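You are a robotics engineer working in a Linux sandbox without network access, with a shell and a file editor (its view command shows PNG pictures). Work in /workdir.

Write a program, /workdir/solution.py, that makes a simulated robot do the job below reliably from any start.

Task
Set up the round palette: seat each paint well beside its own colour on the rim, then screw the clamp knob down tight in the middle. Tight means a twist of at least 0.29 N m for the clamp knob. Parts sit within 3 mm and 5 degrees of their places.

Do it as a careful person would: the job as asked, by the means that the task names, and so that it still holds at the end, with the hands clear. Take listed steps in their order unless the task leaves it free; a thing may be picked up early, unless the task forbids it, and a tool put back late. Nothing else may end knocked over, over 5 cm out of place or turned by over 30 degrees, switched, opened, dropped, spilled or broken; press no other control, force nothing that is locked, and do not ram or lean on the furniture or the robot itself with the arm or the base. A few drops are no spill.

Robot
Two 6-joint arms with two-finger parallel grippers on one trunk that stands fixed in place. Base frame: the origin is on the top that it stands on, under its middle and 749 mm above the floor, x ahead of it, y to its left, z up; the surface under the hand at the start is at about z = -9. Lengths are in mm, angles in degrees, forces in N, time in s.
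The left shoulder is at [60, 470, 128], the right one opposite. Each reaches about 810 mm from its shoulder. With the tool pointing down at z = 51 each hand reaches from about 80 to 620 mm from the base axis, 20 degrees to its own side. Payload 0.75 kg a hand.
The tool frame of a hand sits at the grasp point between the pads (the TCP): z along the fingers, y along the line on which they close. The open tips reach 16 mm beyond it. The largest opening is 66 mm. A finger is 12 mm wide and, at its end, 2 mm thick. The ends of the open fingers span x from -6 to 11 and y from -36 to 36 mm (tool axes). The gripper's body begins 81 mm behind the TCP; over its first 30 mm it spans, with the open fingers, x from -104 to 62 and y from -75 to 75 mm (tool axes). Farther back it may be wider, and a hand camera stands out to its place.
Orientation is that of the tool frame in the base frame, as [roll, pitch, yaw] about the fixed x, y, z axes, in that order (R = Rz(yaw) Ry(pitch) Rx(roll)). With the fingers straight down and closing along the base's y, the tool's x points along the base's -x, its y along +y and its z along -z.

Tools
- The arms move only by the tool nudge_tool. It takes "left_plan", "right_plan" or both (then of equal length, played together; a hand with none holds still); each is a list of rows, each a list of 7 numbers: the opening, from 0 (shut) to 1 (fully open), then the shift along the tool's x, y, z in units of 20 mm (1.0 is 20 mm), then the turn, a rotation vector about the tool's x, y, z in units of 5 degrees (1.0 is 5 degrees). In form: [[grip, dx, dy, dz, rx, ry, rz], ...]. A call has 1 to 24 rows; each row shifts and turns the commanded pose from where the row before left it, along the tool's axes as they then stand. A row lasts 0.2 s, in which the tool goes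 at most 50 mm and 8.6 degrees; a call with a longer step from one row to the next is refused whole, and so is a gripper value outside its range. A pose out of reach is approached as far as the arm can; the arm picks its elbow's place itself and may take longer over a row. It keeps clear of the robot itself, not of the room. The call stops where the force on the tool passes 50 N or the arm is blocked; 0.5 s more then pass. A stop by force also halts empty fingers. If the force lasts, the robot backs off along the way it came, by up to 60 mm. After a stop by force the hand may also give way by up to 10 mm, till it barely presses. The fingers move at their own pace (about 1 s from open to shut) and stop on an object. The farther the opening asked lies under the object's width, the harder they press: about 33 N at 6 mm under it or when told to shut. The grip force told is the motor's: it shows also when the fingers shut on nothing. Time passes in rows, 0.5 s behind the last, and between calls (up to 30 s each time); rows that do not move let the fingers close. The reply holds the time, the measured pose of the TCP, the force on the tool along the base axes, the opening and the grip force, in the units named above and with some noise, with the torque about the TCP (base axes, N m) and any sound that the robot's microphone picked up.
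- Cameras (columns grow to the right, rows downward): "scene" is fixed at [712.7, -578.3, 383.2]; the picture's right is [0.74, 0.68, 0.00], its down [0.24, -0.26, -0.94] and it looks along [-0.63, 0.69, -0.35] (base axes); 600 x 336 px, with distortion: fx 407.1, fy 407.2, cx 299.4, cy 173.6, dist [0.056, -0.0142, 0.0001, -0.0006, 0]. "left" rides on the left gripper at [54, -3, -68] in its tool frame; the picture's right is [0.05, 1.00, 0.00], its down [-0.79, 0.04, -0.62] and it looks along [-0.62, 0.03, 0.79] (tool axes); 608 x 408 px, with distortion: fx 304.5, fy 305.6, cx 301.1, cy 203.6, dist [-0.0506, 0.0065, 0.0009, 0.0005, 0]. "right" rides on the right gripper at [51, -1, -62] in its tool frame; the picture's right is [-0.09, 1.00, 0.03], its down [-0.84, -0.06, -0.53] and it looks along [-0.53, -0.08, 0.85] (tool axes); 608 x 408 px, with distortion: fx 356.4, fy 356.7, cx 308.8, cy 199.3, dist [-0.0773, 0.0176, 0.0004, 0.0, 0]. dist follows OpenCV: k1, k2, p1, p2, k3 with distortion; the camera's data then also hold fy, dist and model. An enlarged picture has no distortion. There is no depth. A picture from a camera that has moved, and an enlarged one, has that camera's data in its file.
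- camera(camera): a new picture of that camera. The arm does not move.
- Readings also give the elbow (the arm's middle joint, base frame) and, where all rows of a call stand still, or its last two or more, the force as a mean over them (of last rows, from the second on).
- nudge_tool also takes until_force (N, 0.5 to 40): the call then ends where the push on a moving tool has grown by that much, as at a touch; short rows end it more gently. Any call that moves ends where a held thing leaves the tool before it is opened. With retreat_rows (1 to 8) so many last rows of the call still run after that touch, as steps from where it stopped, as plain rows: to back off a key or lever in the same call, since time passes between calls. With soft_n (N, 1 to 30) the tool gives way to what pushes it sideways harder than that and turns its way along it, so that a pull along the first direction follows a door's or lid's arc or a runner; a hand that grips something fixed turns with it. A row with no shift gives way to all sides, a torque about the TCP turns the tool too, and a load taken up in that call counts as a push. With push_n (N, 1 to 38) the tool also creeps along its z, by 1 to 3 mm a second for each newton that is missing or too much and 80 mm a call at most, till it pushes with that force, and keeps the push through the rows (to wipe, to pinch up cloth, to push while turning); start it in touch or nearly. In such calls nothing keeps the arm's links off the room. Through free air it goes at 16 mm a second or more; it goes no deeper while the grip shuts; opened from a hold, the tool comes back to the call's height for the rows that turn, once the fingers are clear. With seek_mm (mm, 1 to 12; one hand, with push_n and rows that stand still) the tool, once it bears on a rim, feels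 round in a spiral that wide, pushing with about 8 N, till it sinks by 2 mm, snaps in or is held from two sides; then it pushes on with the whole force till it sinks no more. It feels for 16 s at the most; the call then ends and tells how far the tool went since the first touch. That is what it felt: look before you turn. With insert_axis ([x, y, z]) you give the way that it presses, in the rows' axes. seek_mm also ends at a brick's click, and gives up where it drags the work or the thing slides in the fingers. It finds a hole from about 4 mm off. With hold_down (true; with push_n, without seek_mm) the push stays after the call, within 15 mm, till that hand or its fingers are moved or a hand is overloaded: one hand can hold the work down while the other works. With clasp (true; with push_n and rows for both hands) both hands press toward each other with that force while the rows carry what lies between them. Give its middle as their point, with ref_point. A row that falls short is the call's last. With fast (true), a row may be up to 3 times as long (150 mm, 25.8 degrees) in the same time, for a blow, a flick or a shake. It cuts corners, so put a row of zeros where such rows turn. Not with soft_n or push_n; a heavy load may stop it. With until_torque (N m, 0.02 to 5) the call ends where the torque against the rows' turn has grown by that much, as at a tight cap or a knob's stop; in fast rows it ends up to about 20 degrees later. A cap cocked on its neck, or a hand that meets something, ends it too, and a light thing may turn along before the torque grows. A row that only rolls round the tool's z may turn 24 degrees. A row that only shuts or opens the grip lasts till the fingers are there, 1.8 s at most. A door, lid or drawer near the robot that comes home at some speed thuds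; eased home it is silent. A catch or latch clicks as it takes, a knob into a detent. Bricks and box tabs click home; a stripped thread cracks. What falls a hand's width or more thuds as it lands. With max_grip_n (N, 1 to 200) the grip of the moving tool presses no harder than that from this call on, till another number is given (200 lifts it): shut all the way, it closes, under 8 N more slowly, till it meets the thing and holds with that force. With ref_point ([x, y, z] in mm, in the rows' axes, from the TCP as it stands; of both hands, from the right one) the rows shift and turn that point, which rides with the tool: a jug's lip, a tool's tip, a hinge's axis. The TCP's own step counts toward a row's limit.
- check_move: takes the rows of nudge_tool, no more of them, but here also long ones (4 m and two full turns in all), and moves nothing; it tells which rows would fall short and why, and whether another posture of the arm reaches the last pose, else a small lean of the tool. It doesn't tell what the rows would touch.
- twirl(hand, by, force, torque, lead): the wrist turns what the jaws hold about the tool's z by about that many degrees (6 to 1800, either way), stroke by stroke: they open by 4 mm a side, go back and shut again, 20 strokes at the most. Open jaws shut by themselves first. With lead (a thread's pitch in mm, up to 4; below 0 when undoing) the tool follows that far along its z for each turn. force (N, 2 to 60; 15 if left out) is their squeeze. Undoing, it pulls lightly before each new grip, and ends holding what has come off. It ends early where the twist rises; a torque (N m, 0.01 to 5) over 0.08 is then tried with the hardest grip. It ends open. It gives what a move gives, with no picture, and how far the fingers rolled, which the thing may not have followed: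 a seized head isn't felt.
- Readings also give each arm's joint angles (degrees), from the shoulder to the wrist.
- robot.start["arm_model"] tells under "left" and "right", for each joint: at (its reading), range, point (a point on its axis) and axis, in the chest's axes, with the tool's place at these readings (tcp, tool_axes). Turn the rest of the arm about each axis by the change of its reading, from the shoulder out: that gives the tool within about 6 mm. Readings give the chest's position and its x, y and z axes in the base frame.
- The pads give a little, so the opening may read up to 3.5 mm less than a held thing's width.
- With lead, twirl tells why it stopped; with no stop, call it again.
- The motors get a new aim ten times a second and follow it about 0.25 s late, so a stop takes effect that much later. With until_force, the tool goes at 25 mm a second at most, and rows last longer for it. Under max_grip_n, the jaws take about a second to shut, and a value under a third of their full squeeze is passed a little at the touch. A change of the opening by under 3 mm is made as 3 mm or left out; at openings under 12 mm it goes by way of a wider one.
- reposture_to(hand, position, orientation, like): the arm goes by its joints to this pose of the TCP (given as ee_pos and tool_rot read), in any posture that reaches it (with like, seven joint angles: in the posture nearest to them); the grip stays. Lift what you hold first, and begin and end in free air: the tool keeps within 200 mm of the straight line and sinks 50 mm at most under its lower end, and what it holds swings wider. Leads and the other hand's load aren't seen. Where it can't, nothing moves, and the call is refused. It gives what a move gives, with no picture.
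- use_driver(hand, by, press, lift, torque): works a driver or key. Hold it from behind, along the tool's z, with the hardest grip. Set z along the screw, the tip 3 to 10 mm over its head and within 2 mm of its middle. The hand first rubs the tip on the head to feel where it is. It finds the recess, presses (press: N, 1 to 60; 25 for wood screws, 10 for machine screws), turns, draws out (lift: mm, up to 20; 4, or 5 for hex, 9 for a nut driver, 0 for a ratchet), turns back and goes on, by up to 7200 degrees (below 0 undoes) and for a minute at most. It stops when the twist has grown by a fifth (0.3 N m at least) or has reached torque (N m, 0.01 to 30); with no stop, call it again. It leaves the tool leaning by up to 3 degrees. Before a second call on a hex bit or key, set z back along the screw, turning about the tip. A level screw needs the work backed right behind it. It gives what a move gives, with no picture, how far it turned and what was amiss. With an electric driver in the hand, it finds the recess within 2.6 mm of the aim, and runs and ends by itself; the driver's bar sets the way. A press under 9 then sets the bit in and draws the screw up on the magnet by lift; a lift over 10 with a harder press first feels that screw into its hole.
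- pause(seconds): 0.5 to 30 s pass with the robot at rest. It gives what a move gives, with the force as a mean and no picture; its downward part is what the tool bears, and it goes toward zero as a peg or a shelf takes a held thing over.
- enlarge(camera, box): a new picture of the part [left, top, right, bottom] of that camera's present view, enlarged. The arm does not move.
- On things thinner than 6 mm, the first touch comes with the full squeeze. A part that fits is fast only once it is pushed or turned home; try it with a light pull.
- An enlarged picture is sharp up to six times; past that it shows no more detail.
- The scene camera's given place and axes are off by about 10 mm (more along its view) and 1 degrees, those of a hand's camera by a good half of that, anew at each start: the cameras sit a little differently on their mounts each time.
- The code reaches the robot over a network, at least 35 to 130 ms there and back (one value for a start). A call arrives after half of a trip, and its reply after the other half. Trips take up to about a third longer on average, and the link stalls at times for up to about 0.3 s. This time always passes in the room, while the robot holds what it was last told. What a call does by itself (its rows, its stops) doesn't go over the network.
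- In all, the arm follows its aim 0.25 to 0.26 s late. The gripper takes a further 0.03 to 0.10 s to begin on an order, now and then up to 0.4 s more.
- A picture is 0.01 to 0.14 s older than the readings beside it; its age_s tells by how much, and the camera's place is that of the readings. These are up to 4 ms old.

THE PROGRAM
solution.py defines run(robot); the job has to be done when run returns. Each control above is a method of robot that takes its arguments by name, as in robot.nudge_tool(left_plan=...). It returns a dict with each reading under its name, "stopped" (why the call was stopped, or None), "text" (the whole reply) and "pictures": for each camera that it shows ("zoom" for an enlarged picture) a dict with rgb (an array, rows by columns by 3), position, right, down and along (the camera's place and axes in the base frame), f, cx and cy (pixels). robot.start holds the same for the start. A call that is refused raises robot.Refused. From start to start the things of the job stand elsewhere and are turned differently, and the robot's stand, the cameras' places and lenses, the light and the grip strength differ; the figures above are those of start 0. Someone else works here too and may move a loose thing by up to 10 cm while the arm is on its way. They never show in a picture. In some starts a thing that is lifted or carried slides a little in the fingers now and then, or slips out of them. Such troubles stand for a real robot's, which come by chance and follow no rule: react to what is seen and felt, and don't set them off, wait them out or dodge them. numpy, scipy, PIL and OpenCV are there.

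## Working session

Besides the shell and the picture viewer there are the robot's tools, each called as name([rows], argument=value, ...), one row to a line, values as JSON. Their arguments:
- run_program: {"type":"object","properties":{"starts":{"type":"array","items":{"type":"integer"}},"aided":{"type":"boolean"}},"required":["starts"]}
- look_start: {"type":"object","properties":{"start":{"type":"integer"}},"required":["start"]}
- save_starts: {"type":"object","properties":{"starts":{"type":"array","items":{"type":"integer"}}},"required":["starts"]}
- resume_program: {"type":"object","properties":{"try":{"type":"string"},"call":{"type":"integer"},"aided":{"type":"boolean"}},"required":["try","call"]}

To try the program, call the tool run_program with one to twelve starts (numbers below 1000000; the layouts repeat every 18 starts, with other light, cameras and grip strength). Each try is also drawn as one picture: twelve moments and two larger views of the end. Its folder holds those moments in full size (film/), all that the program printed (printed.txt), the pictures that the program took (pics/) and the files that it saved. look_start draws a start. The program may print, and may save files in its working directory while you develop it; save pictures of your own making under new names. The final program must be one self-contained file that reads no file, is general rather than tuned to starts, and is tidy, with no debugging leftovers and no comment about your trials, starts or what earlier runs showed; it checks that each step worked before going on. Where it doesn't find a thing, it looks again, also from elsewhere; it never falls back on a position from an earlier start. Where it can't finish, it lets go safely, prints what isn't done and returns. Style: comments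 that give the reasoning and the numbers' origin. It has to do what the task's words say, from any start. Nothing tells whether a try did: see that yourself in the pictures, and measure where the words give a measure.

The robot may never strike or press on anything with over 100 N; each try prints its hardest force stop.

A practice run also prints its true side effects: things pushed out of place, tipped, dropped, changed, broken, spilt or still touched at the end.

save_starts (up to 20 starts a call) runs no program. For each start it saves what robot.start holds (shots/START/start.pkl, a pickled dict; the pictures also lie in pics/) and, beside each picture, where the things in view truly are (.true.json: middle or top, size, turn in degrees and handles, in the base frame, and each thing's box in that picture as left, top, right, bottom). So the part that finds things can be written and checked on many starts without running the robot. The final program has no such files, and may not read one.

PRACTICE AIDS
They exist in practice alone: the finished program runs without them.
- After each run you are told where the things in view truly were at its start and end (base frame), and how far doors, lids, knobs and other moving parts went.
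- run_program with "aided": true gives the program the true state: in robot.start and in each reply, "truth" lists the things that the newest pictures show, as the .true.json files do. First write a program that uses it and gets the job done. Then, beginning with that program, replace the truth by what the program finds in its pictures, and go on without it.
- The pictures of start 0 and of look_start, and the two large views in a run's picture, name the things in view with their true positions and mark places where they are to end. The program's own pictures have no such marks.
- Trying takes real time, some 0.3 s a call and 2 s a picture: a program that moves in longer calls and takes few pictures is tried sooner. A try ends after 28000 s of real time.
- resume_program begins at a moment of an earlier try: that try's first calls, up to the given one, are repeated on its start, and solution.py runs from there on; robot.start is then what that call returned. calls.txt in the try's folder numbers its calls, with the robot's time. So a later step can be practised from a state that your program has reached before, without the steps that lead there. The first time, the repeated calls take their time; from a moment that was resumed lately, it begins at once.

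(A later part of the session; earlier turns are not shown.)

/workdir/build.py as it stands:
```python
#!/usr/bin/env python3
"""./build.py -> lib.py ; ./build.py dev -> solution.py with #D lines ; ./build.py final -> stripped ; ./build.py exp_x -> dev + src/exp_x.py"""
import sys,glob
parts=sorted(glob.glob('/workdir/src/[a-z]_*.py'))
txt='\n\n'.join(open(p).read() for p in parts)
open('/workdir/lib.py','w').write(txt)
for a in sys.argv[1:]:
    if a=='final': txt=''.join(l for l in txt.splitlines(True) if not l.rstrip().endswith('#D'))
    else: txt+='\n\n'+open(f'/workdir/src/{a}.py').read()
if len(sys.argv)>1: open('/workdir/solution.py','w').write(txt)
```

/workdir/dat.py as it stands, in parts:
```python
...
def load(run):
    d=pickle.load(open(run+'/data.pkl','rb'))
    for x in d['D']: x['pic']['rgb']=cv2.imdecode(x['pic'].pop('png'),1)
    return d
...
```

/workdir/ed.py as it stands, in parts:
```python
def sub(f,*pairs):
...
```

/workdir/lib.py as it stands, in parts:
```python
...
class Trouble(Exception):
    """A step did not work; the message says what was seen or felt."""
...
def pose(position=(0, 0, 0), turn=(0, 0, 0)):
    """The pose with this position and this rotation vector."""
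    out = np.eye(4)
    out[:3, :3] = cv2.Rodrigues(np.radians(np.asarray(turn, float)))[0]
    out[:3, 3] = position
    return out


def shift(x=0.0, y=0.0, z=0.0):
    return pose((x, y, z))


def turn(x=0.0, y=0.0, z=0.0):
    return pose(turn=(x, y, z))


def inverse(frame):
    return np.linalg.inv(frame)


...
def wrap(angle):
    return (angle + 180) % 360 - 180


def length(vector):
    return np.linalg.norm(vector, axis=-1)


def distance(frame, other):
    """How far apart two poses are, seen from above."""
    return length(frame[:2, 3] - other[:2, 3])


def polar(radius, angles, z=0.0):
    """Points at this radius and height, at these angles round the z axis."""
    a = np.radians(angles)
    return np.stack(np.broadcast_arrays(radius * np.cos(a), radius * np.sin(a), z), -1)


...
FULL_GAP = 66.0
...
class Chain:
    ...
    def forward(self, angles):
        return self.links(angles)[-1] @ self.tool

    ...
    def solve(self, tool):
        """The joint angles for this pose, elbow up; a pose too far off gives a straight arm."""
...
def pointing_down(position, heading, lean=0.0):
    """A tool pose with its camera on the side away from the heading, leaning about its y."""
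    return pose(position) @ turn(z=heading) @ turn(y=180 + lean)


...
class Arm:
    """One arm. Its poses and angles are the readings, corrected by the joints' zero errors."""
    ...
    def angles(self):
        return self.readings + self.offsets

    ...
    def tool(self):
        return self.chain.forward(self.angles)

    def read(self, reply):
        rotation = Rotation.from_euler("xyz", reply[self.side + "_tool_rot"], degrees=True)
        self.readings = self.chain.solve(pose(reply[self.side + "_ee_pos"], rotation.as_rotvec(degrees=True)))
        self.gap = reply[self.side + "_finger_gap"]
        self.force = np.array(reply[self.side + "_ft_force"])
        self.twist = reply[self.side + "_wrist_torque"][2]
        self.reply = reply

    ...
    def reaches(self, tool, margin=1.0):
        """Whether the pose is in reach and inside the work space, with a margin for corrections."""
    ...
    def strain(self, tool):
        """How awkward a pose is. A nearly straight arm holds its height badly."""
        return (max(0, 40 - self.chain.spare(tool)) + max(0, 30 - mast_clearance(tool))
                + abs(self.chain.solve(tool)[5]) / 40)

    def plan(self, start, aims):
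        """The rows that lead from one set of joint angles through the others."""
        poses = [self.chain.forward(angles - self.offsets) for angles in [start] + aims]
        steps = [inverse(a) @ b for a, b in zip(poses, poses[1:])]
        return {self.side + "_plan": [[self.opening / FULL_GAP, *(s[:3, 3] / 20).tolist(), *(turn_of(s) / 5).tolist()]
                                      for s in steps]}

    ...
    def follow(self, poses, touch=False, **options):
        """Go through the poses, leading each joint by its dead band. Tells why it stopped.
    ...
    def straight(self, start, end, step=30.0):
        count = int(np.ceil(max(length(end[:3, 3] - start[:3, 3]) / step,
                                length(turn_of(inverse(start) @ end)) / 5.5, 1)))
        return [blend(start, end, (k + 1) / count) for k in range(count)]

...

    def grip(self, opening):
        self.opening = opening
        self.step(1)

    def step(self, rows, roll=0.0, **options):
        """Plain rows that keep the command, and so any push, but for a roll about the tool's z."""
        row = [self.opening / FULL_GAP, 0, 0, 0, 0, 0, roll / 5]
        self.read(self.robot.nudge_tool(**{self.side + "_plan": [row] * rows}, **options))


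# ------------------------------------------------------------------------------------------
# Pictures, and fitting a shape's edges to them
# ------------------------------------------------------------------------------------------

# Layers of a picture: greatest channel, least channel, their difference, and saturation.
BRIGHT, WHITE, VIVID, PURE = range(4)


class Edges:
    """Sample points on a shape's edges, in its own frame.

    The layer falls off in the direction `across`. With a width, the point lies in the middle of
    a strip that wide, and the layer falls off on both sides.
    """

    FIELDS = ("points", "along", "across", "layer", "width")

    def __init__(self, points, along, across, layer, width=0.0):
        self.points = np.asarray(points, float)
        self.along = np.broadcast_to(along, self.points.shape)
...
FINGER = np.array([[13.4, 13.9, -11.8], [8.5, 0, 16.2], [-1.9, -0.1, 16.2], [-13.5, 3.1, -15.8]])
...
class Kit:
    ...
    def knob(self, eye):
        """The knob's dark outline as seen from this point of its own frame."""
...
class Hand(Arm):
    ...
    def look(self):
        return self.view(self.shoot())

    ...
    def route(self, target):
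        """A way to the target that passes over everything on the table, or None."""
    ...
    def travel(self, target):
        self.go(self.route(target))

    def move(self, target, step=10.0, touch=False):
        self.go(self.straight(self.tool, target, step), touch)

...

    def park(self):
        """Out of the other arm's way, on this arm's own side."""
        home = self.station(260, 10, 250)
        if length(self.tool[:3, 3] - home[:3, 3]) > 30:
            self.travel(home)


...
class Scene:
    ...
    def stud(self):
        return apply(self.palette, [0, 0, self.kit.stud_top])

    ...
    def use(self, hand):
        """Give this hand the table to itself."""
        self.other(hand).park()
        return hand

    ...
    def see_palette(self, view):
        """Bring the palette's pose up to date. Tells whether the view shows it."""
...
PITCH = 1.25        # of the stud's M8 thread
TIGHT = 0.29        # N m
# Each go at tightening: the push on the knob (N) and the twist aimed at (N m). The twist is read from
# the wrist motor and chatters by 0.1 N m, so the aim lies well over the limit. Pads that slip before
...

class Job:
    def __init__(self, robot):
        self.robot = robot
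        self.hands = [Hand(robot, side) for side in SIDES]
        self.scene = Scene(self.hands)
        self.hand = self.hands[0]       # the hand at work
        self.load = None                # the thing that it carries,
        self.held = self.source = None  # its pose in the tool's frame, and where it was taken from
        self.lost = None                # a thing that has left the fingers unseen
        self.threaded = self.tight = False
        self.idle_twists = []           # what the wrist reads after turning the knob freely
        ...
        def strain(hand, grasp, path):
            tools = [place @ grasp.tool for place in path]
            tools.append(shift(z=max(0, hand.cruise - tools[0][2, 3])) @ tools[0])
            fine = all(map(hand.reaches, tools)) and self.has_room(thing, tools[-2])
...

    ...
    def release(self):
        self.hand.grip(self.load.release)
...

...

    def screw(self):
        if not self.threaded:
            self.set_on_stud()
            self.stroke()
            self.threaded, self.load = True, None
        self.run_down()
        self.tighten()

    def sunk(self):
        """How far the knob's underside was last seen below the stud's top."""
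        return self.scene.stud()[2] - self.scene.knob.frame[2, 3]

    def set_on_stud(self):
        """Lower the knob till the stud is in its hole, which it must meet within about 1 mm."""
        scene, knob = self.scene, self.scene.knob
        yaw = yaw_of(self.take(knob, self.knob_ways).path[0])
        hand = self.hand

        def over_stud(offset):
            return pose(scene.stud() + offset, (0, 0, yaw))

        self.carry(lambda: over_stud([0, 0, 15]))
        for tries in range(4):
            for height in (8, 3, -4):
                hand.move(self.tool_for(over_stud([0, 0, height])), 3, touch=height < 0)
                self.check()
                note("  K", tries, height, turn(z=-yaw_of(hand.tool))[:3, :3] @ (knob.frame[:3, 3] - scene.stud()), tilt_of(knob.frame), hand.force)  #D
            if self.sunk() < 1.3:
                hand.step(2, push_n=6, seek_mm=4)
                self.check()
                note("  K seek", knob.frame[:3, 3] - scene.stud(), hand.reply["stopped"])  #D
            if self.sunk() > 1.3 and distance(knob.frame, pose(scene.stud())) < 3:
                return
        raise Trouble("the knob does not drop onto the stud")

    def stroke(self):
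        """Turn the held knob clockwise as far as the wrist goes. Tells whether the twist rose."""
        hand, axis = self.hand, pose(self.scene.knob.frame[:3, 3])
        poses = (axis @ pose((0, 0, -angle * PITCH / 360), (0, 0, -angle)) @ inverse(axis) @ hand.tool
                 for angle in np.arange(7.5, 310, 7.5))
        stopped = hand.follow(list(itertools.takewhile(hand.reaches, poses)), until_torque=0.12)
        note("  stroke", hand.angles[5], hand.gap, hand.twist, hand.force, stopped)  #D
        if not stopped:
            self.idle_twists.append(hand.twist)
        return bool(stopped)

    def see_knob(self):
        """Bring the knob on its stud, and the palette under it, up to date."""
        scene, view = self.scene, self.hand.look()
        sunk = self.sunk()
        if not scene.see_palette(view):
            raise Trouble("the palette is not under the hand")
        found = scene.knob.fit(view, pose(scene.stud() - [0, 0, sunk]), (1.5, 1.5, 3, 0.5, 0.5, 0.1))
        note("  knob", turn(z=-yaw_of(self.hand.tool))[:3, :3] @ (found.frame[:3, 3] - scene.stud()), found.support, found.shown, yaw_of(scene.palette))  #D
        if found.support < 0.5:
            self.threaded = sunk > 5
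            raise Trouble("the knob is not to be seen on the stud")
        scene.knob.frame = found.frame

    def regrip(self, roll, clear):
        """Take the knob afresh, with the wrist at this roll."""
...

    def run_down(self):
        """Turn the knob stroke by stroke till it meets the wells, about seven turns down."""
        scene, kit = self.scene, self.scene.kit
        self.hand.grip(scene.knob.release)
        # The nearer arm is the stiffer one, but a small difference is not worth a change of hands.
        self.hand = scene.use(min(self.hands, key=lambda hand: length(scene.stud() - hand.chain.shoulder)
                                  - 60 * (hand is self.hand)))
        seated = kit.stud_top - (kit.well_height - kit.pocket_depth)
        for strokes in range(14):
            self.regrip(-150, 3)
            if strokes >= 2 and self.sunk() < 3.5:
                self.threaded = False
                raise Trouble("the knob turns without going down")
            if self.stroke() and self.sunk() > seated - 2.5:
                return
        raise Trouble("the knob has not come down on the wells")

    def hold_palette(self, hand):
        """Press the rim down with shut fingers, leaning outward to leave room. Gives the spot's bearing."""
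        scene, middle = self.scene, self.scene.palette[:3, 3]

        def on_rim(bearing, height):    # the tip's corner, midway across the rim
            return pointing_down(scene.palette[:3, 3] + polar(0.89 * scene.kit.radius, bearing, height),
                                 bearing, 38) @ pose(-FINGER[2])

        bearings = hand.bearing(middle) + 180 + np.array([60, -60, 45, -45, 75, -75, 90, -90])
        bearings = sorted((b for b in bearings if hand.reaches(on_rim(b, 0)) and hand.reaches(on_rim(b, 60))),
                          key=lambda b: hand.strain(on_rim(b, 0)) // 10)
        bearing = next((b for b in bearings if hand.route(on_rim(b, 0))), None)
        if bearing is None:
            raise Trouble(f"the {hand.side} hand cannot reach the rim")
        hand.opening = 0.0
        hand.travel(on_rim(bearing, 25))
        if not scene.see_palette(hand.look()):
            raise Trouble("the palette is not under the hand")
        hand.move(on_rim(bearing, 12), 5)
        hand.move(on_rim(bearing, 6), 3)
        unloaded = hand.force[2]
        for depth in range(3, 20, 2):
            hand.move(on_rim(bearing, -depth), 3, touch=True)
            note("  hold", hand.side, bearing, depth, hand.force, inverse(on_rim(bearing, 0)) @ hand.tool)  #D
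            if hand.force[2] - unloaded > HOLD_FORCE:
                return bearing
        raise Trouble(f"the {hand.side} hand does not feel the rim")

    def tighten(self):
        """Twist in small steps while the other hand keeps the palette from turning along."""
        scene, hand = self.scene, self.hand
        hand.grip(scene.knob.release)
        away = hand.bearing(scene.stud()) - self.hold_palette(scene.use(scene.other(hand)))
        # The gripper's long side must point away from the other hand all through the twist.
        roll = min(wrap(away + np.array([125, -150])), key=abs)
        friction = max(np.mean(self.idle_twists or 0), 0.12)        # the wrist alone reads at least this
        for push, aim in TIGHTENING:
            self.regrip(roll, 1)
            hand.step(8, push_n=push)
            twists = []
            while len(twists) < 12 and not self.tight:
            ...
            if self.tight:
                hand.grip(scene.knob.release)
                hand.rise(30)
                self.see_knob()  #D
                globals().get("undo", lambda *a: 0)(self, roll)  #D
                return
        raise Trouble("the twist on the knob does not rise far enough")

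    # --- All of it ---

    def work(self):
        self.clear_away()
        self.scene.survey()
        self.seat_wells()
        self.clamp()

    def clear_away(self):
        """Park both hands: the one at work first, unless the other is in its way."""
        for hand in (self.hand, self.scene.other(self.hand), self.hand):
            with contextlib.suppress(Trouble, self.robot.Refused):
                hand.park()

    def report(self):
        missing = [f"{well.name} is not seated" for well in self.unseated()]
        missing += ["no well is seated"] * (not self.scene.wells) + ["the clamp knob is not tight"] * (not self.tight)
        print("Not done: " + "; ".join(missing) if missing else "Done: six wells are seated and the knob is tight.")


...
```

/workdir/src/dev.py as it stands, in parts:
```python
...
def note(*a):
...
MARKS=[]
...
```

```bash
cd /workdir && cat ed.py
python3 - <<'EOF'
from ed import sub
sub('b_arm', ('    def grip(self, opening):', None), '''    def grip(self, opening):
        self.opening = opening
        self.stand(1)

    def stand(self, rows, **options):
        """Rows that stand still. They keep the command, and so any push."""
        row = [self.opening / FULL_GAP, 0, 0, 0, 0, 0, 0]
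        self.read(self.robot.nudge_tool(**{self.side + "_plan": [row] * rows}, **options))
        if self.reply["stopped"]:
            self.slack = np.zeros(6)

    def urge(self, down=0.0, roll=0.0):
        """Move the command on, whether the tool follows or not. The next free move takes that back."""
        start = self.angles + self.slack
        aim = self.chain.solve(shift(z=-down) @ self.chain.forward(start) @ turn(z=roll))
        self.read(self.robot.nudge_tool(**self.plan(start, [aim])))
        self.slack = aim - self.angles
        if self.reply["stopped"]:
            self.slack = np.zeros(6)
            raise Trouble(f"the {self.side} arm was {self.reply['stopped']}")

    def press(self, force):
        """Press down till the force reads this much; the arm is a spring of about 2 N a mm."""
        for _ in range(15):
            self.urge(down=2)
            if self.force[2] > force:
                return
        raise Trouble(f"the {self.side} hand feels nothing under it")
''')
sub('f_hand', '''    def park(self):''', '''    def withdraw(self):
        """Back out along the fingers, as far as the arm can."""
        if self.tool[2, 3] < self.cruise:
            poses = self.straight(self.tool, self.tool @ shift(z=-100), 15)
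            self.follow(list(itertools.takewhile(lambda tool: self.reaches(tool, 0), poses)))

    def park(self):''')
sub('i_job',
 ('# Each go at tightening', '\n\nclass Job'), '''KNOB_PUSH = 25.0    # N: with it the tips' friction on the flange doubles the twist that the pads pass on
RIM_PUSH = 20.0     # N: at 85 mm from the middle, fingertips and table then resist about 1 N m
''',
 ('    def screw(self):', '    def sunk(self):'), '''    def screw(self):
        scene = self.scene
        if not self.threaded:
            self.set_on_stud()
            self.stroke(180)
            self.release()
            self.threaded = True
        # The nearer arm is the stiffer one, so it turns the knob while the other holds the palette.
        self.hand = min(self.hands, key=lambda hand: length(scene.stud() - hand.chain.shoulder))
        held_at = self.hold_palette(scene.use(scene.other(self.hand)))
        # The wrist rolls within its range, and keeps the gripper's long side 60 degrees from the other hand.
        away = wrap(self.hand.bearing(scene.stud()) - held_at + 180)
        first, last = np.clip([away - 120, away + 120], -160, 160)
        note("  rolls", first, last)  #D
        self.run_down(first, last - first)
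        self.tighten(first, last - first)
        scene.other(self.hand).withdraw()
        self.hand.grip(scene.knob.opening)
        note("  END", truth(self.hand))  #D

''',
 ('    def stroke(self):', '    def see_knob(self):'), '''    def stroke(self, angle):
        """Turn the held knob clockwise by this angle, or as far as the wrist goes. Tells whether the twist rose."""
        hand, axis = self.hand, pose(self.scene.knob.frame[:3, 3])
        poses = (axis @ pose((0, 0, -part * PITCH / 360), (0, 0, -part)) @ inverse(axis) @ hand.tool
                 for part in np.arange(7.5, angle + 1, 7.5))
        stopped = hand.follow(list(itertools.takewhile(hand.reaches, poses)), until_torque=0.12)
        note("  stroke", hand.angles[5], hand.gap, hand.twist, hand.force, self.scene.other(hand).force, truth(hand), stopped)  #D
        if not stopped:
            self.idle_twists.append(hand.twist)
        return bool(stopped)

''',
 ('    def run_down(self):', '    # --- All of it'), '''    def hold_palette(self, hand):
        """Press the rim down with shut fingers, leaning outward to leave room. Gives the spot's bearing."""
        scene = self.scene

        def on_rim(bearing, height):    # the tip's corner, midway across the rim
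            return pointing_down(scene.palette[:3, 3] + polar(0.89 * scene.kit.radius, bearing, height),
                                 bearing, 38) @ pose(-FINGER[2])

        # Straight towards its own shoulder the wrist would be at its limit; ahead of that there is most room.
        ahead = np.array([45, 60, 35, 75, 90, -45, -35, -60])
        bearings = hand.bearing(scene.palette[:3, 3]) + 180 - hand.outward * ahead
        bearings = sorted((b for b in bearings if hand.reaches(on_rim(b, 0)) and hand.reaches(on_rim(b, 60))),
                          key=lambda b: hand.strain(on_rim(b, 0)) // 10)
        bearing = next((b for b in bearings if hand.route(on_rim(b, 0))), None)
        if bearing is None:
            raise Trouble(f"the {hand.side} hand cannot reach the rim")
        hand.opening = 0.0
        hand.travel(on_rim(bearing, 25))
        if not scene.see_palette(hand.look()) or distance(hand.tool, on_rim(bearing, 25)) > 20:
            raise Trouble("the palette is not under the hand")
        hand.move(on_rim(bearing, 12), 5)
        hand.move(on_rim(bearing, 2), 3, touch=True)
        hand.press(RIM_PUSH)
        note("  hold", hand.side, bearing, hand.force, inverse(on_rim(bearing, 0)) @ hand.tool)  #D
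        if abs(hand.tool[2, 3] - on_rim(bearing, 0)[2, 3]) > 5:
            raise Trouble(f"the {hand.side} hand has not come to rest at the rim's height")
        return bearing

    def run_down(self, roll, span):
        """Turn the knob stroke by stroke till it is about a turn short of the wells."""
        kit, turned = self.scene.kit, 0
        home = kit.stud_top - (kit.well_height - kit.pocket_depth)
        while turned < 12 * 360:        # twice the thread's length
            self.regrip(roll, 3)
            to_go = home - self.sunk()      # the pictures give this to about 0.7 mm
            if turned > 720 and self.sunk() < 3.5:
                self.threaded = False
                raise Trouble("the knob turns without going down")
            if to_go < 1.3 or (self.stroke(min(span, (to_go - 1) / PITCH * 360)) and to_go < 2.5):
                return
            turned += span
        raise Trouble("the knob has not come down on the wells")

    def tighten(self, roll, span):
        """Go on in small steps, reading the twist after each.

        The reading comes from the wrist motor and chatters by 0.1 N m, so the aim is twice the twist
        asked for. The longer the pads slip short of it, the more of that margin is given up.
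        """
        hand, aim = self.hand, 2.3 * TIGHT
        friction = max(np.mean(self.idle_twists or 0), 0.12)        # the wrist alone reads at least this
        for _ in range(int(4 * 360 / span)):
            self.regrip(roll, 1)
            hand.press(KNOB_PUSH)
            twists, turned = [], 0
            seen = []  #D
            while turned < span - 8 and length(hand.force) < 43 and not self.tight:     # a call stops at 50 N
                step = 8 if len(twists) > 2 and max(twists[-2:]) < 0.1 else 2.5
                hand.urge(roll=step)
                turned += step
                twists.append(hand.twist - friction)
                seen.append([turned, *truth(hand), twists[-1] * 100, hand.force[2]])  #D
                if twists[-1] > TIGHT / 2:
                    aim = max(aim - 0.0015 * step, 1.25 * TIGHT)
                self.tight = np.sum(twists[-4:]) / 4 > aim or twists[-1] > 2.6 * TIGHT
            note("  TWIST", friction, aim, hand.gap, hand.force, self.tight, *("\\n   " + " ".join("%3.0f" % x for x in row) for row in np.array(seen).T))  #D
            hand.move(hand.tool)        # takes back the push and the twist
            if self.tight:
                return
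        raise Trouble("the twist on the knob does not rise far enough")

''',
 'hand.step(2, push_n=6, seek_mm=4)', 'hand.stand(2, push_n=6, seek_mm=4)',
 ('    def clear_away(self):', '    def report'), '''    def clear_away(self):
        """Back both hands out and park them: the one at work first, unless the other is in its way."""
        hand, other = self.hand, self.scene.other(self.hand)
        for step in (other.withdraw, hand.withdraw, hand.park, other.park, hand.park):
            with contextlib.suppress(Trouble, self.robot.Refused):
                step()
        note("  away", truth(hand), truth(other))  #D

''')
open('src/dev.py','a').write('''def truth(hand):
    t={x['name']:x for x in hand.reply.get('truth',[])}
    if 'clamp knob' not in t or 'round palette' not in t: return [np.nan,np.nan]
    return [(t['round palette']['yaw']-t['clamp knob']['yaw'])%360,t['round palette']['yaw']]
''')
EOF
./build.py dev && python3 -c "import solution" && grep -n "\.step(" src/[a-z]_*.py
```

```text
def sub(f,*pairs):
    p='/workdir/src/'+f+'.py';s=open(p).read()
    for a,b in zip(pairs[::2],pairs[1::2]):
        if isinstance(a,tuple):
            i=s.index(a[0]);j=s.index(a[1],i+1) if a[1] else len(s);s=s[:i]+b+s[j:]
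        else:
            assert s.count(a)==1,(f,a,s.count(a));s=s.replace(a,b)
    open(p,'w').write(s)
```

run_program(starts=[3,5,6,8], aided=true)

```text
start 3: the program ran to its end; ended at 743 s after 497 calls; force stops 0; side effects: wheel tray1 was pushed out of place; wheel knob was dropped, not set down; picture: runs/044_start3/film.png
truly, at the start (base frame, mm): round palette middle [198.0, 23.0, 22.0], turned -80.0 degrees; scarlet paint well middle [154.0, -166.0, 15.0], turned -76.0 degrees; gamboge paint well middle [112.0, 245.0, 15.0], turned 98.0 degrees; lemon yellow paint well middle [424.0, -150.0, 9.0], turned -130.0 degrees; phthalo blue paint well middle [273.0, 209.0, 15.0], turned 28.0 degrees; ultramarine paint well middle [169.0, 312.0, 15.0], turned 43.0 degrees; permanent rose paint well middle [272.0, -248.0, 15.0], turned 21.0 degrees; clamp knob middle [198.0, -274.0, 16.0], turned -117.0 degrees; knob tray middle [254.0, -197.0, 4.0], turned -82.0 degrees; well tray middle [173.0, 262.0, 4.0], turned -90.0 degrees
truly, at the end (base frame, mm): round palette middle [319.0, -417.0, 31.0], turned 22.0 degrees; scarlet paint well middle [325.0, -373.0, 39.0], turned -8.0 degrees; gamboge paint well middle [362.0, -400.0, 35.0], turned -68.0 degrees; lemon yellow paint well middle [355.0, -446.0, 30.0], turned -129.0 degrees; phthalo blue paint well middle [312.0, -462.0, 29.0], turned 171.0 degrees; ultramarine paint well middle [277.0, -434.0, 33.0], turned 112.0 degrees; permanent rose paint well middle [283.0, -390.0, 38.0], turned 52.0 degrees; clamp knob middle [320.0, -420.0, 64.0], turned -124.0 degrees; knob tray middle [281.0, -281.0, 4.0], turned -83.0 degrees; well tray middle [173.0, 262.0, 4.0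], turned -90.0 degrees
Setback: the palette is not under the hand
Setback: the palette is not under the hand
Setback: the palette is not under the hand
Setback: the palette is not under the hand
Setback: the palette is not under the hand
Setback: the palette is not under the hand
Setback: too many setbacks with the knob
Not done: the clamp knob is not tight

start 5: the program ran to its end; ended at 946 s after 591 calls; force stops 2, the hardest at 54 N; side effects: wheel tray1 was pushed out of place; picture: runs/044_start5/film.png
truly, at the start (base frame, mm): round palette middle [257.0, -8.0, 15.0], turned -98.0 degrees; scarlet paint well middle [216.0, 219.0, 8.0], turned -160.0 degrees; gamboge paint well middle [307.0, 286.0, 8.0], turned -72.0 degrees; lemon yellow paint well middle [309.0, -288.0, 8.0], turned 120.0 degrees; phthalo blue paint well middle [464.0, 191.0, 2.0], turned 76.0 degrees; ultramarine paint well middle [243.0, -184.0, 8.0], turned -111.0 degrees; permanent rose paint well middle [364.0, -181.0, 8.0], turned 122.0 degrees; clamp knob middle [226.0, -289.0, 8.0], turned 169.0 degrees; knob tray middle [296.0, -238.0, -3.0], turned -94.0 degrees; well tray middle [264.0, 240.0, -3.0], turned -88.0 degrees
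truly, at the end (base frame, mm): round palette middle [235.0, -281.0, 26.0], turned -79.0 degrees; scarlet paint well middle [276.0, -295.0, 29.0], turned -109.0 degrees; gamboge paint well middle [242.0, -324.0, 30.0], turned -169.0 degrees; lemon yellow paint well middle [201.0, -309.0, 29.0], turned 131.0 degrees; phthalo blue paint well middle [193.0, -266.0, 28.0], turned 70.0 degrees; ultramarine paint well middle [226.0, -238.0, 27.0], turned 11.0 degrees; permanent rose paint well middle [267.0, -253.0, 28.0], turned -49.0 degrees; clamp knob middle [234.0, -280.0, 59.0], turned 164.0 degrees; knob tray middle [316.0, -362.0, -3.0], turned -81.0 degrees; well tray middle [264.0, 240.0, -3.0], turned -88.0 degrees
Setback: the scarlet well does not go into its pocket
Setback: the knob does not drop onto the stud
Setback: neither hand can bring the clamp knob from [-29.0 -66.0] to its place
Setback: neither hand can bring the clamp knob from [-29.0 -66.0] to its place
Setback: neither hand can bring the clamp knob from [-29.0 -66.0] to its place
Setback: neither hand can bring the clamp knob from [-29.0 -66.0] to its place
Setback: neither hand can bring the clamp knob from [-29.0 -66.0] to its place
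Setback: too many setbacks with the knob
Not done: the clamp knob is not tight

start 6: the program ran to its end; ended at 1016 s after 621 calls; force stops 2, the hardest at 65 N; side effects: wheel tray1 was pushed out of place; picture: runs/044_start6/film.png
truly, at the start (base frame, mm): round palette middle [241.0, 9.0, 18.0], turned -74.0 degrees; scarlet paint well middle [353.0, -172.0, 11.0], turned -100.0 degrees; gamboge paint well middle [207.0, -183.0, 11.0], turned 147.0 degrees; lemon yellow paint well middle [307.0, 232.0, 11.0], turned -142.0 degrees; phthalo blue paint well middle [155.0, 197.0, 11.0], turned -58.0 degrees; ultramarine paint well middle [224.0, 301.0, 11.0], turned 95.0 degrees; permanent rose paint well middle [329.0, -263.0, 11.0], turned 124.0 degrees; clamp knob middle [251.0, -361.0, 6.0], turned -71.0 degrees; well tray middle [223.0, 246.0, 1.0], turned -80.0 degrees; knob tray middle [274.0, -210.0, 1.0], turned -81.0 degrees
truly, at the end (base frame, mm): round palette middle [256.0, -356.0, 26.0], turned -113.0 degrees; scarlet paint well middle [282.0, -389.0, 28.0], turned -143.0 degrees; gamboge paint well middle [240.0, -394.0, 30.0], turned 156.0 degrees; lemon yellow paint well middle [215.0, -361.0, 30.0], turned 97.0 degrees; phthalo blue paint well middle [232.0, -322.0, 30.0], turned 37.0 degrees; ultramarine paint well middle [274.0, -317.0, 28.0], turned -23.0 degrees; permanent rose paint well middle [299.0, -351.0, 28.0], turned -84.0 degrees; clamp knob middle [257.0, -356.0, 59.0], turned -76.0 degrees; knob tray middle [305.0, -350.0, 1.0], turned -80.0 degrees; well tray middle [223.0, 246.0, 1.0], turned -80.0 degrees
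Looking again: the pictures do not agree on where the palette is
Setback: the knob does not drop onto the stud
Setback: the knob does not drop onto the stud
Setback: neither hand can bring the clamp knob from [-35.0 -51.0] to its place
Setback: neither hand can bring the clamp knob from [-35.0 -51.0] to its place
Setback: neither hand can bring the clamp knob from [-35.0 -51.0] to its place
Setback: neither hand can bring the clamp knob from [-35.0 -51.0] to its place
Setback: too many setbacks with the knob
Not done: the clamp knob is not tight

start 8: the program ran to its end; ended at 532 s after 369 calls; force stops 0; side effects: wheel knob is still touched; picture: runs/044_start8/film.png
truly, at the start (base frame, mm): round palette middle [226.0, -37.0, 14.0], turned 88.0 degrees; scarlet paint well middle [287.0, -244.0, 7.0], turned 125.0 degrees; gamboge paint well middle [185.0, -317.0, 7.0], turned 167.0 degrees; lemon yellow paint well middle [19.0, 172.0, 1.0], turned -64.0 degrees; phthalo blue paint well middle [256.0, 146.0, 7.0], turned -141.0 degrees; ultramarine paint well middle [130.0, -211.0, 7.0], turned -109.0 degrees; permanent rose paint well middle [174.0, 249.0, 7.0], turned 173.0 degrees; clamp knob middle [250.0, 323.0, 2.0], turned -125.0 degrees; well tray middle [204.0, -267.0, -3.0], turned 83.0 degrees; knob tray middle [184.0, 188.0, -3.0], turned 93.0 degrees
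truly, at the end (base frame, mm): round palette middle [248.0, -24.0, 14.0], turned -153.0 degrees; scarlet paint well middle [246.0, -67.0, 17.0], turned 177.0 degrees; gamboge paint well middle [211.0, -44.0, 17.0], turned 117.0 degrees; lemon yellow paint well middle [212.0, -2.0, 17.0], turned 58.0 degrees; phthalo blue paint well middle [250.0, 17.0, 17.0], turned -3.0 degrees; ultramarine paint well middle [285.0, -5.0, 17.0], turned -63.0 degrees; permanent rose paint well middle [284.0, -47.0, 17.0], turned -122.0 degrees; clamp knob middle [307.0, 428.0, 234.0], turned -110.0 degrees; well tray middle [204.0, -267.0, -3.0], turned 83.0 degrees; knob tray middle [184.0, 192.0, -3.0], turned 93.0 degrees
Setback: the palette is not under the hand
Setback: the left hand has not come to rest at the rim's height
Setback: the left hand has not come to rest at the rim's height
Setback: the left hand has not come to rest at the rim's height
Setback: the left hand has not come to rest at the rim's height
Setback: the left hand has not come to rest at the rim's height
Setback: too many setbacks with the knob
Not done: the clamp knob is not tight
```

```bash
cd /workdir && for s in 3 8; do echo == $s; awk '/== the clamp/{p=1} p' runs/044_start$s/notes.txt | cut -c1-200 | head -42; done
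```

```text
== 3
[71] == the clamp knob right 0.30 [ 1.7  1.0 26.4] lean 0.00 pocket None spare 343.95 77.23
[72]   spot the clamp knob [-8.2  2.7 -5.5  0.2  0.1 -0.0] 0.81 1.00 3
[73]   spot the clamp knob [-0.1  0.1 -0.8  0.1  0.8 -0.0] 0.83 1.00 2
[73]   at [ 0.0  0.1 -0.1  0.0 -0.0 -0.1] [0.9 0.7 3.0]
[74]   held [ 0.1  0.2 -1.0  0.0 -0.0  0.0] 0.87 0.79 29.50 [-1.8 -0.4 -4.4]
[75]   held [ 0.3  0.3 -0.6  0.0 -0.0  0.0] 0.97 0.79 29.50 [-2.6 -7.4  0.2]
[75]   palette [-0.1  0.3  0.1 -0.2  0.3  0.0] 0.85 0.58
[76]   held [-0.1 -0.0  0.1  0.0 -0.0  0.0] 0.92 0.79 29.50 [ 1.1  3.0 -2.1]
[76]   palette [-0.0  0.1  0.1 -0.3  0.2  0.1] 0.83 0.59
[76]   K 0 8 [ 0.5 -0.1  7.2] 0.44 [ 1.1  3.0 -2.1]
[77]   held [ 0.4  0.2 -0.2 -0.0  0.0 -0.0] 0.90 0.78 29.50 [ 4.0 11.0 -1.0]
[77]   palette [-0.1  0.0 -0.3 -0.3  0.2  0.0] 0.84 0.60
[77]   K 0 3 [-3.9 -0.4  4.0] 0.80 [ 4.0 11.0 -1.0]
[78]   held [-0.5 -0.2  0.3  0.0 -0.0  0.0] 0.94 0.79 29.50 [-0.3 -3.2  1.8]
[78]   palette [ 0.0 -0.1 -0.1 -0.3  0.2 -0.1] 0.85 0.58
[78]   K 0 -4 [-0.7 -0.1  0.1] 0.23 [-0.3 -3.2  1.8]
[79]   held [ 0.3  0.2 -0.1  0.0  0.0 -0.0] 0.95 0.78 29.50 [1.0 4.1 3.8]
[79]   palette [ 0.2 -0.0  0.2 -0.2  0.2 -0.0] 0.85 0.58
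[79]   K seek [-0.6 -0.6 -3.3] stopped in row 2 (right hand): it sank and bears again, or is held from two sides; the commanded pose is now the measured one
[79]   stroke 163.69 29.50 0.13 [4.6 9.8 1.6] [ 5.9 -2.8  2.9] [155.0, -80.0] None
[80]   palette [ 1.8  3.6  0.1 -0.5  0.1 -3.3] 0.08 0.59
[80]   palette anew [ 8.2  7.7 -3.8  0.2  0.2 98.8] 0.14 0.62
[80] TROUBLE the palette is not under the hand
[80]   away [144.0, -52.0] [146.0, 21.0]
[81]   palette [0.0 0.0 0.0 0.0 0.0 0.0] 0.00 0.79
[81]   palette anew [ 0.0  0.0  0.0  0.0  0.0 96.0] 0.00 0.82
[82]   palette [0.0 0.0 0.0 0.0 0.0 0.0] 0.00 0.80
[82]   palette anew [  0.0   0.0   0.0   0.0   0.0 156.0] 0.00 0.81
[83]   palette [0.0 0.0 0.0 0.0 0.0 0.0] 0.00 0.81
[83]   palette anew [ 0.0  0.0  0.0  0.0  0.0 36.0] 0.00 0.82
[84]   palette [0.0 0.0 0.0 0.0 0.0 0.0] 0.00 0.83
[84]   palette anew [ 0.0  0.0  0.0  0.0  0.0 96.0] 0.00 0.80
[85]   palette [0.0 0.0 0.0 0.0 0.0 0.0] 0.00 0.86
[85]   palette anew [ 0.0  0.0  0.0  0.0  0.0 36.0] 0.00 0.83
[86]   palette [0.0 0.0 0.0 0.0 0.0 0.0] 0.00 0.83
[86]   palette anew [ 0.0  0.0  0.0  0.0  0.0 36.0] 0.00 0.85
[87]   palette [0.0 0.0 0.0 0.0 0.0 0.0] 0.00 0.84
[87]   palette anew [ 0.0  0.0  0.0  0.0  0.0 36.0] 0.00 0.84
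[88]   palette [0.0 0.0 0.0 0.0 0.0 0.0] 0.00 0.84
[88]   palette anew [  0.0   0.0   0.0   0.0   0.0 -24.0] 0.00 0.84
[89]   palette [0.0 0.0 0.0 0.0 0.0 0.0] 0.00 0.60
[89]   palette anew [  0.0   0.0   0.0   0.0   0.0 156.0] 0.00 0.59
== 8
[74] == the clamp knob left 0.16 [ 1.7 -1.0 25.8] lean 0.00 pocket None spare 337.11 51.35
[75]   spot the clamp knob [-4.0 -0.1 -4.2 -0.1  0.5  0.0] 0.97 1.00 4
[76]   spot the clamp knob [ 0.2 -0.6 -2.1 -0.0  0.1  0.1] 0.92 1.00 4
[76]   at [-0.4  0.1 -0.3  0.1  0.3  0.3] [-0.6 -0.7  2.6]
[77]   held [-0.2  0.0 -0.6 -0.0 -0.0 -0.0] 0.93 0.75 27.00 [-0.2 -0.9 -5.6]
[78]   held [ 0.1 -0.1 -0.4 -0.0 -0.0  0.0] 0.89 0.76 27.00 [-2.8 10.1 -1.2]
[78]   palette [ 0.5 -0.1 -0.3 -0.1 -0.0 -0.1] 0.92 0.67
[79]   held [ 0.5 -0.2 -0.3 -0.0  0.0  0.0] 0.74 0.76 27.00 [ 3.8 -8.6 -1.4]
[79]   palette [ 0.2 -0.3 -0.0 -0.1 -0.0 -0.0] 0.90 0.68
[79]   K 0 8 [-2.3 -0.5  5.4] 0.17 [ 3.8 -8.6 -1.4]
[80]   held [-0.2  0.1  0.0 -0.0 -0.0  0.0] 0.75 0.76 27.00 [  4.0 -14.1  -0.9]
[80]   palette [-0.0  0.0 -0.1 -0.1 -0.0  0.0] 0.89 0.68
[80]   K 0 3 [-1.4 -0.5  4.0] 0.22 [  4.0 -14.1  -0.9]
[81]   held [-0.3  0.1  0.3 -0.0 -0.0 -0.0] 0.87 0.76 27.00 [-1.1  2.3  6.0]
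[81]   palette [-0.1 -0.1  0.1 -0.1 -0.1 -0.0] 0.89 0.68
[81]   K 0 -4 [-0.4 -0.6  0.5] 0.57 [-1.1  2.3  6.0]
[82]   held [-0.1 -0.0  0.3 -0.0 -0.0 -0.0] 0.93 0.76 26.80 [ 2.4 -3.7 11.8]
[82]   palette [ 0.4 -4.4 -0.0  0.0 -0.1  2.2] 0.93 0.68
[82]   K seek [-0.6  1.3 -1.9] None
[82]   stroke -168.77 26.80 0.09 [-4.3  8.9 -1.3] [5.0 2.2 3.2] [67.0, 89.0] None
[83]   palette [ 2.1 -1.2  0.1  0.3  0.2  1.3] 0.15 0.64
[83]   palette anew [ 35.9  20.6   0.1  -0.4  -0.3 125.5] 0.79 0.83
[83] TROUBLE the palette is not under the hand
[83]   away [250.0, -144.0] [324.0, -144.0]
[84]   palette [-2.5 -1.5  0.4 -0.2 -0.3  0.3] 0.86 0.87
[85]   palette [ 4.1  0.5 -0.6  0.5  0.2 -0.4] 0.75 0.66
[85]   hold left 67.38 [-1.7  7.9 22.7] [  9.6  -4.7 -11.1   1.2   1.4   0.3]
[85] TROUBLE the left hand has not come to rest at the rim's height
[85]   away [244.0, -146.0] [323.0, -146.0]
[86]   palette [-4.8  2.7  0.5 -0.1 -0.2 -1.2] 0.89 0.86
[87]   palette [ 3.5  1.1 -1.3 -0.6  0.1 -0.4] 0.76 0.65
[87]   hold left 67.15 [-3.2  9.7 21.8] [ 10.7  -4.8 -11.1   1.1   1.4  -0.1]
[87] TROUBLE the left hand has not come to rest at the rim's height
[87]   away [243.0, -147.0] [322.0, -147.0]
[88]   palette [-4.8  3.4  1.1 -0.1 -0.2 -1.4] 0.87 0.87
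[89]   palette [ 4.0  1.0 -1.0 -0.6  0.1 -0.4] 0.73 0.64
[89]   hold left 66.87 [ 0.8  6.1 21.1] [  8.6  -5.7 -12.1   1.5   1.2   0.4]
[89] TROUBLE the left hand has not come to rest at the rim's height
[89]   away [242.0, -149.0] [320.0, -149.0]
[90]   palette [-4.7  2.2  1.1 -0.1 -0.2 -1.1] 0.87 0.86
[91]   palette [ 4.0  1.0 -0.9 -0.5  0.2 -0.3] 0.77 0.64
[91]   hold left 66.65 [-0.1  6.5 20.7] [  9.5  -5.0 -11.0   1.3   1.3   0.2]
```

View /workdir/runs/044_start3/film.png

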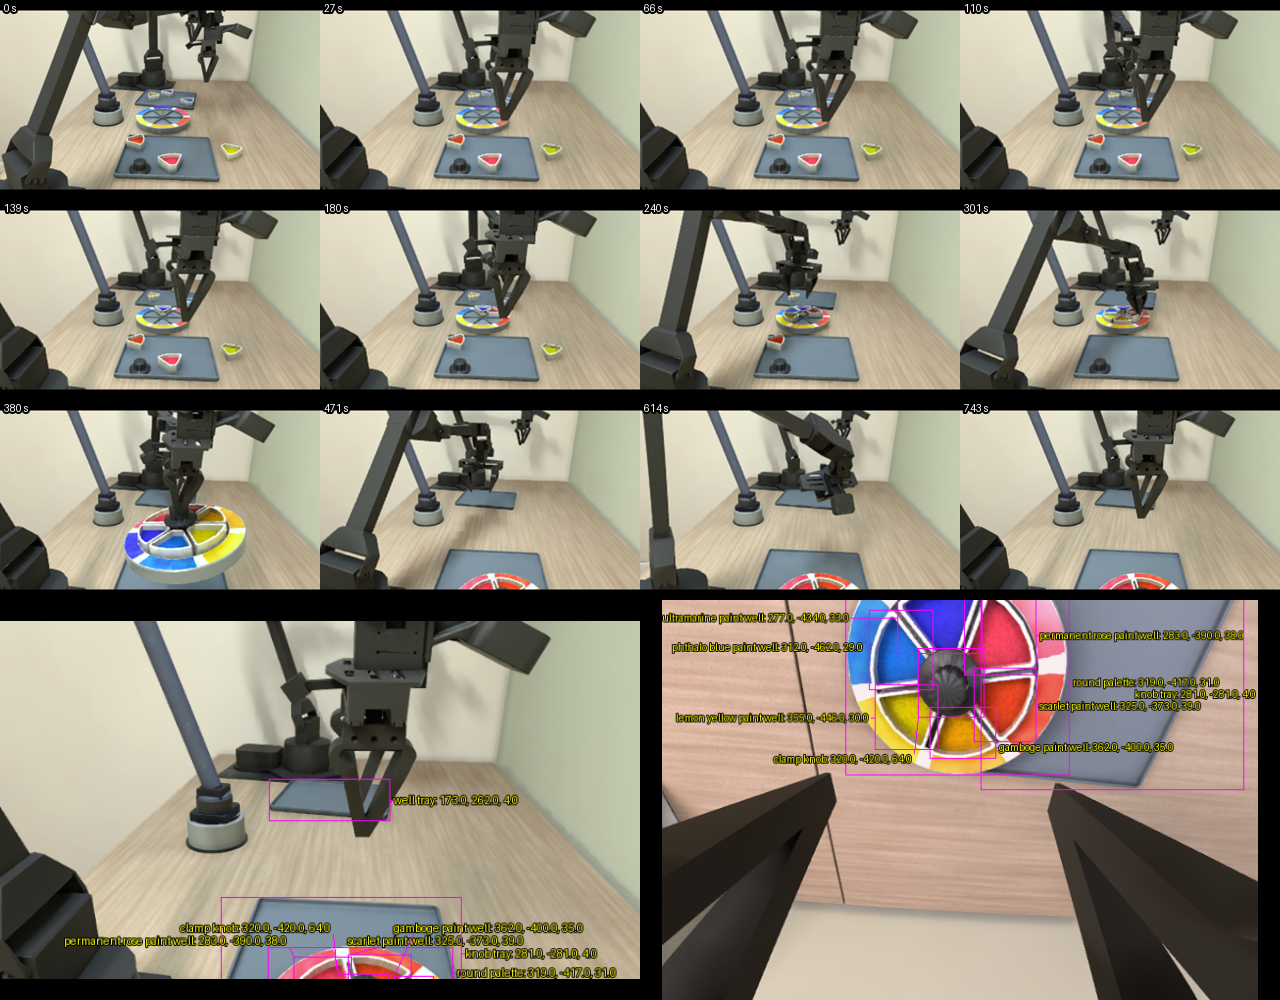

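```bash
cd /workdir && cat > calls.py <<'EOF'
#!/usr/bin/env python3
"""./calls.py RUN firstshot lastshot"""
import pickle,sys,numpy as np
d=pickle.load(open(f'/workdir/runs/{sys.argv[1]}/dbg.pkl','rb'))
for n,k,o,i in d['log']:
    if int(sys.argv[2])<=i-1<=int(sys.argv[3]) and n=='nudge_tool':
        s='left' if 'left_plan' in k else 'right'; p=np.array(k[s+'_plan'])
        print(i-1,o['time_s'],s,len(p),'open %.0f'%(p[0,0]*66),'gap',o[s+'_finger_gap'],o[s+'_grasp_force'],o[s+'_ee_pos'],o[s+'_ft_force'],'j7',o[s+'_joint angles'][6],{a:b for a,b in k.items() if 'plan' not in a} or '',(o['stopped'] or '')[:90])
EOF
chmod +x calls.py; ./calls.py 044_start3 78 80; grep -n "def screw" -A22 src/i_job.py
```

```text
78 337.5 right 2 open 0 gap 29.5 33.1 [194.4, 20.9, 75.6] [1.0, 4.1, 3.8] j7 1.5 {'push_n': 6, 'seek_mm': 4} stopped in row 2 (right hand): it sank and bears again, or is held from two sides; the com
79 345.5 right 22 open 0 gap 29.5 33.1 [194.1, 18.6, 75.2] [4.6, 9.8, 1.6] j7 165.7 {'until_torque': 0.12} 
79 346.5 right 1 open 42 gap 42.4 0.0 [193.7, 18.6, 75.1] [3.4, 10.2, -0.6] j7 165.9  
79 349.5 right 11 open 0 gap 28.9 33.0 [251.6, -62.6, 80.7] [-2.1, -6.4, 14.5] j7 81.4  
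80 351.0 left 1 open 66 gap 65.5 0.1 [307.6, 435.2, 248.1] [0.4, -1.3, 0.5] j7 2.6  
80 353.0 right 7 open 0 gap 28.8 32.3 [278.3, -122.5, 131.2] [0.8, 1.5, -22.5] j7 85.8  
80 357.1 right 17 open 0 gap 28.8 33.2 [309.5, -413.9, 248.1] [1.3, 0.2, -21.3] j7 -0.5  
80 361.8 left 20 open 66 gap 65.5 0.2 [198.0, 61.0, 116.4] [-1.9, 7.3, -1.4] j7 3.8  
290:    def screw(self):
291-        scene = self.scene
292-        if not self.threaded:
293-            self.set_on_stud()
294-            self.stroke(180)
295-            self.release()
296-            self.threaded = True
297-        # The nearer arm is the stiffer one, so it turns the knob while the other holds the palette.
298-        self.hand = min(self.hands, key=lambda hand: length(scene.stud() - hand.chain.shoulder))
299-        held_at = self.hold_palette(scene.use(scene.other(self.hand)))
300-        # The wrist rolls within its range, and keeps the gripper's long side 60 degrees from the other hand.
301-        away = wrap(self.hand.bearing(scene.stud()) - held_at + 180)
302-        first, last = np.clip([away - 120, away + 120], -160, 160)
303-        note("  rolls", first, last)  #D
304-        self.run_down(first, last - first)
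305-        self.tighten(first, last - first)
306-        scene.other(self.hand).withdraw()
307-        self.hand.grip(scene.knob.opening)
308-        note("  END", truth(self.hand))  #D
309-
310-    def sunk(self):
311-        """How far the knob's underside was last seen below the stud's top."""
312-        return self.scene.stud()[2] - self.scene.knob.frame[2, 3]
```

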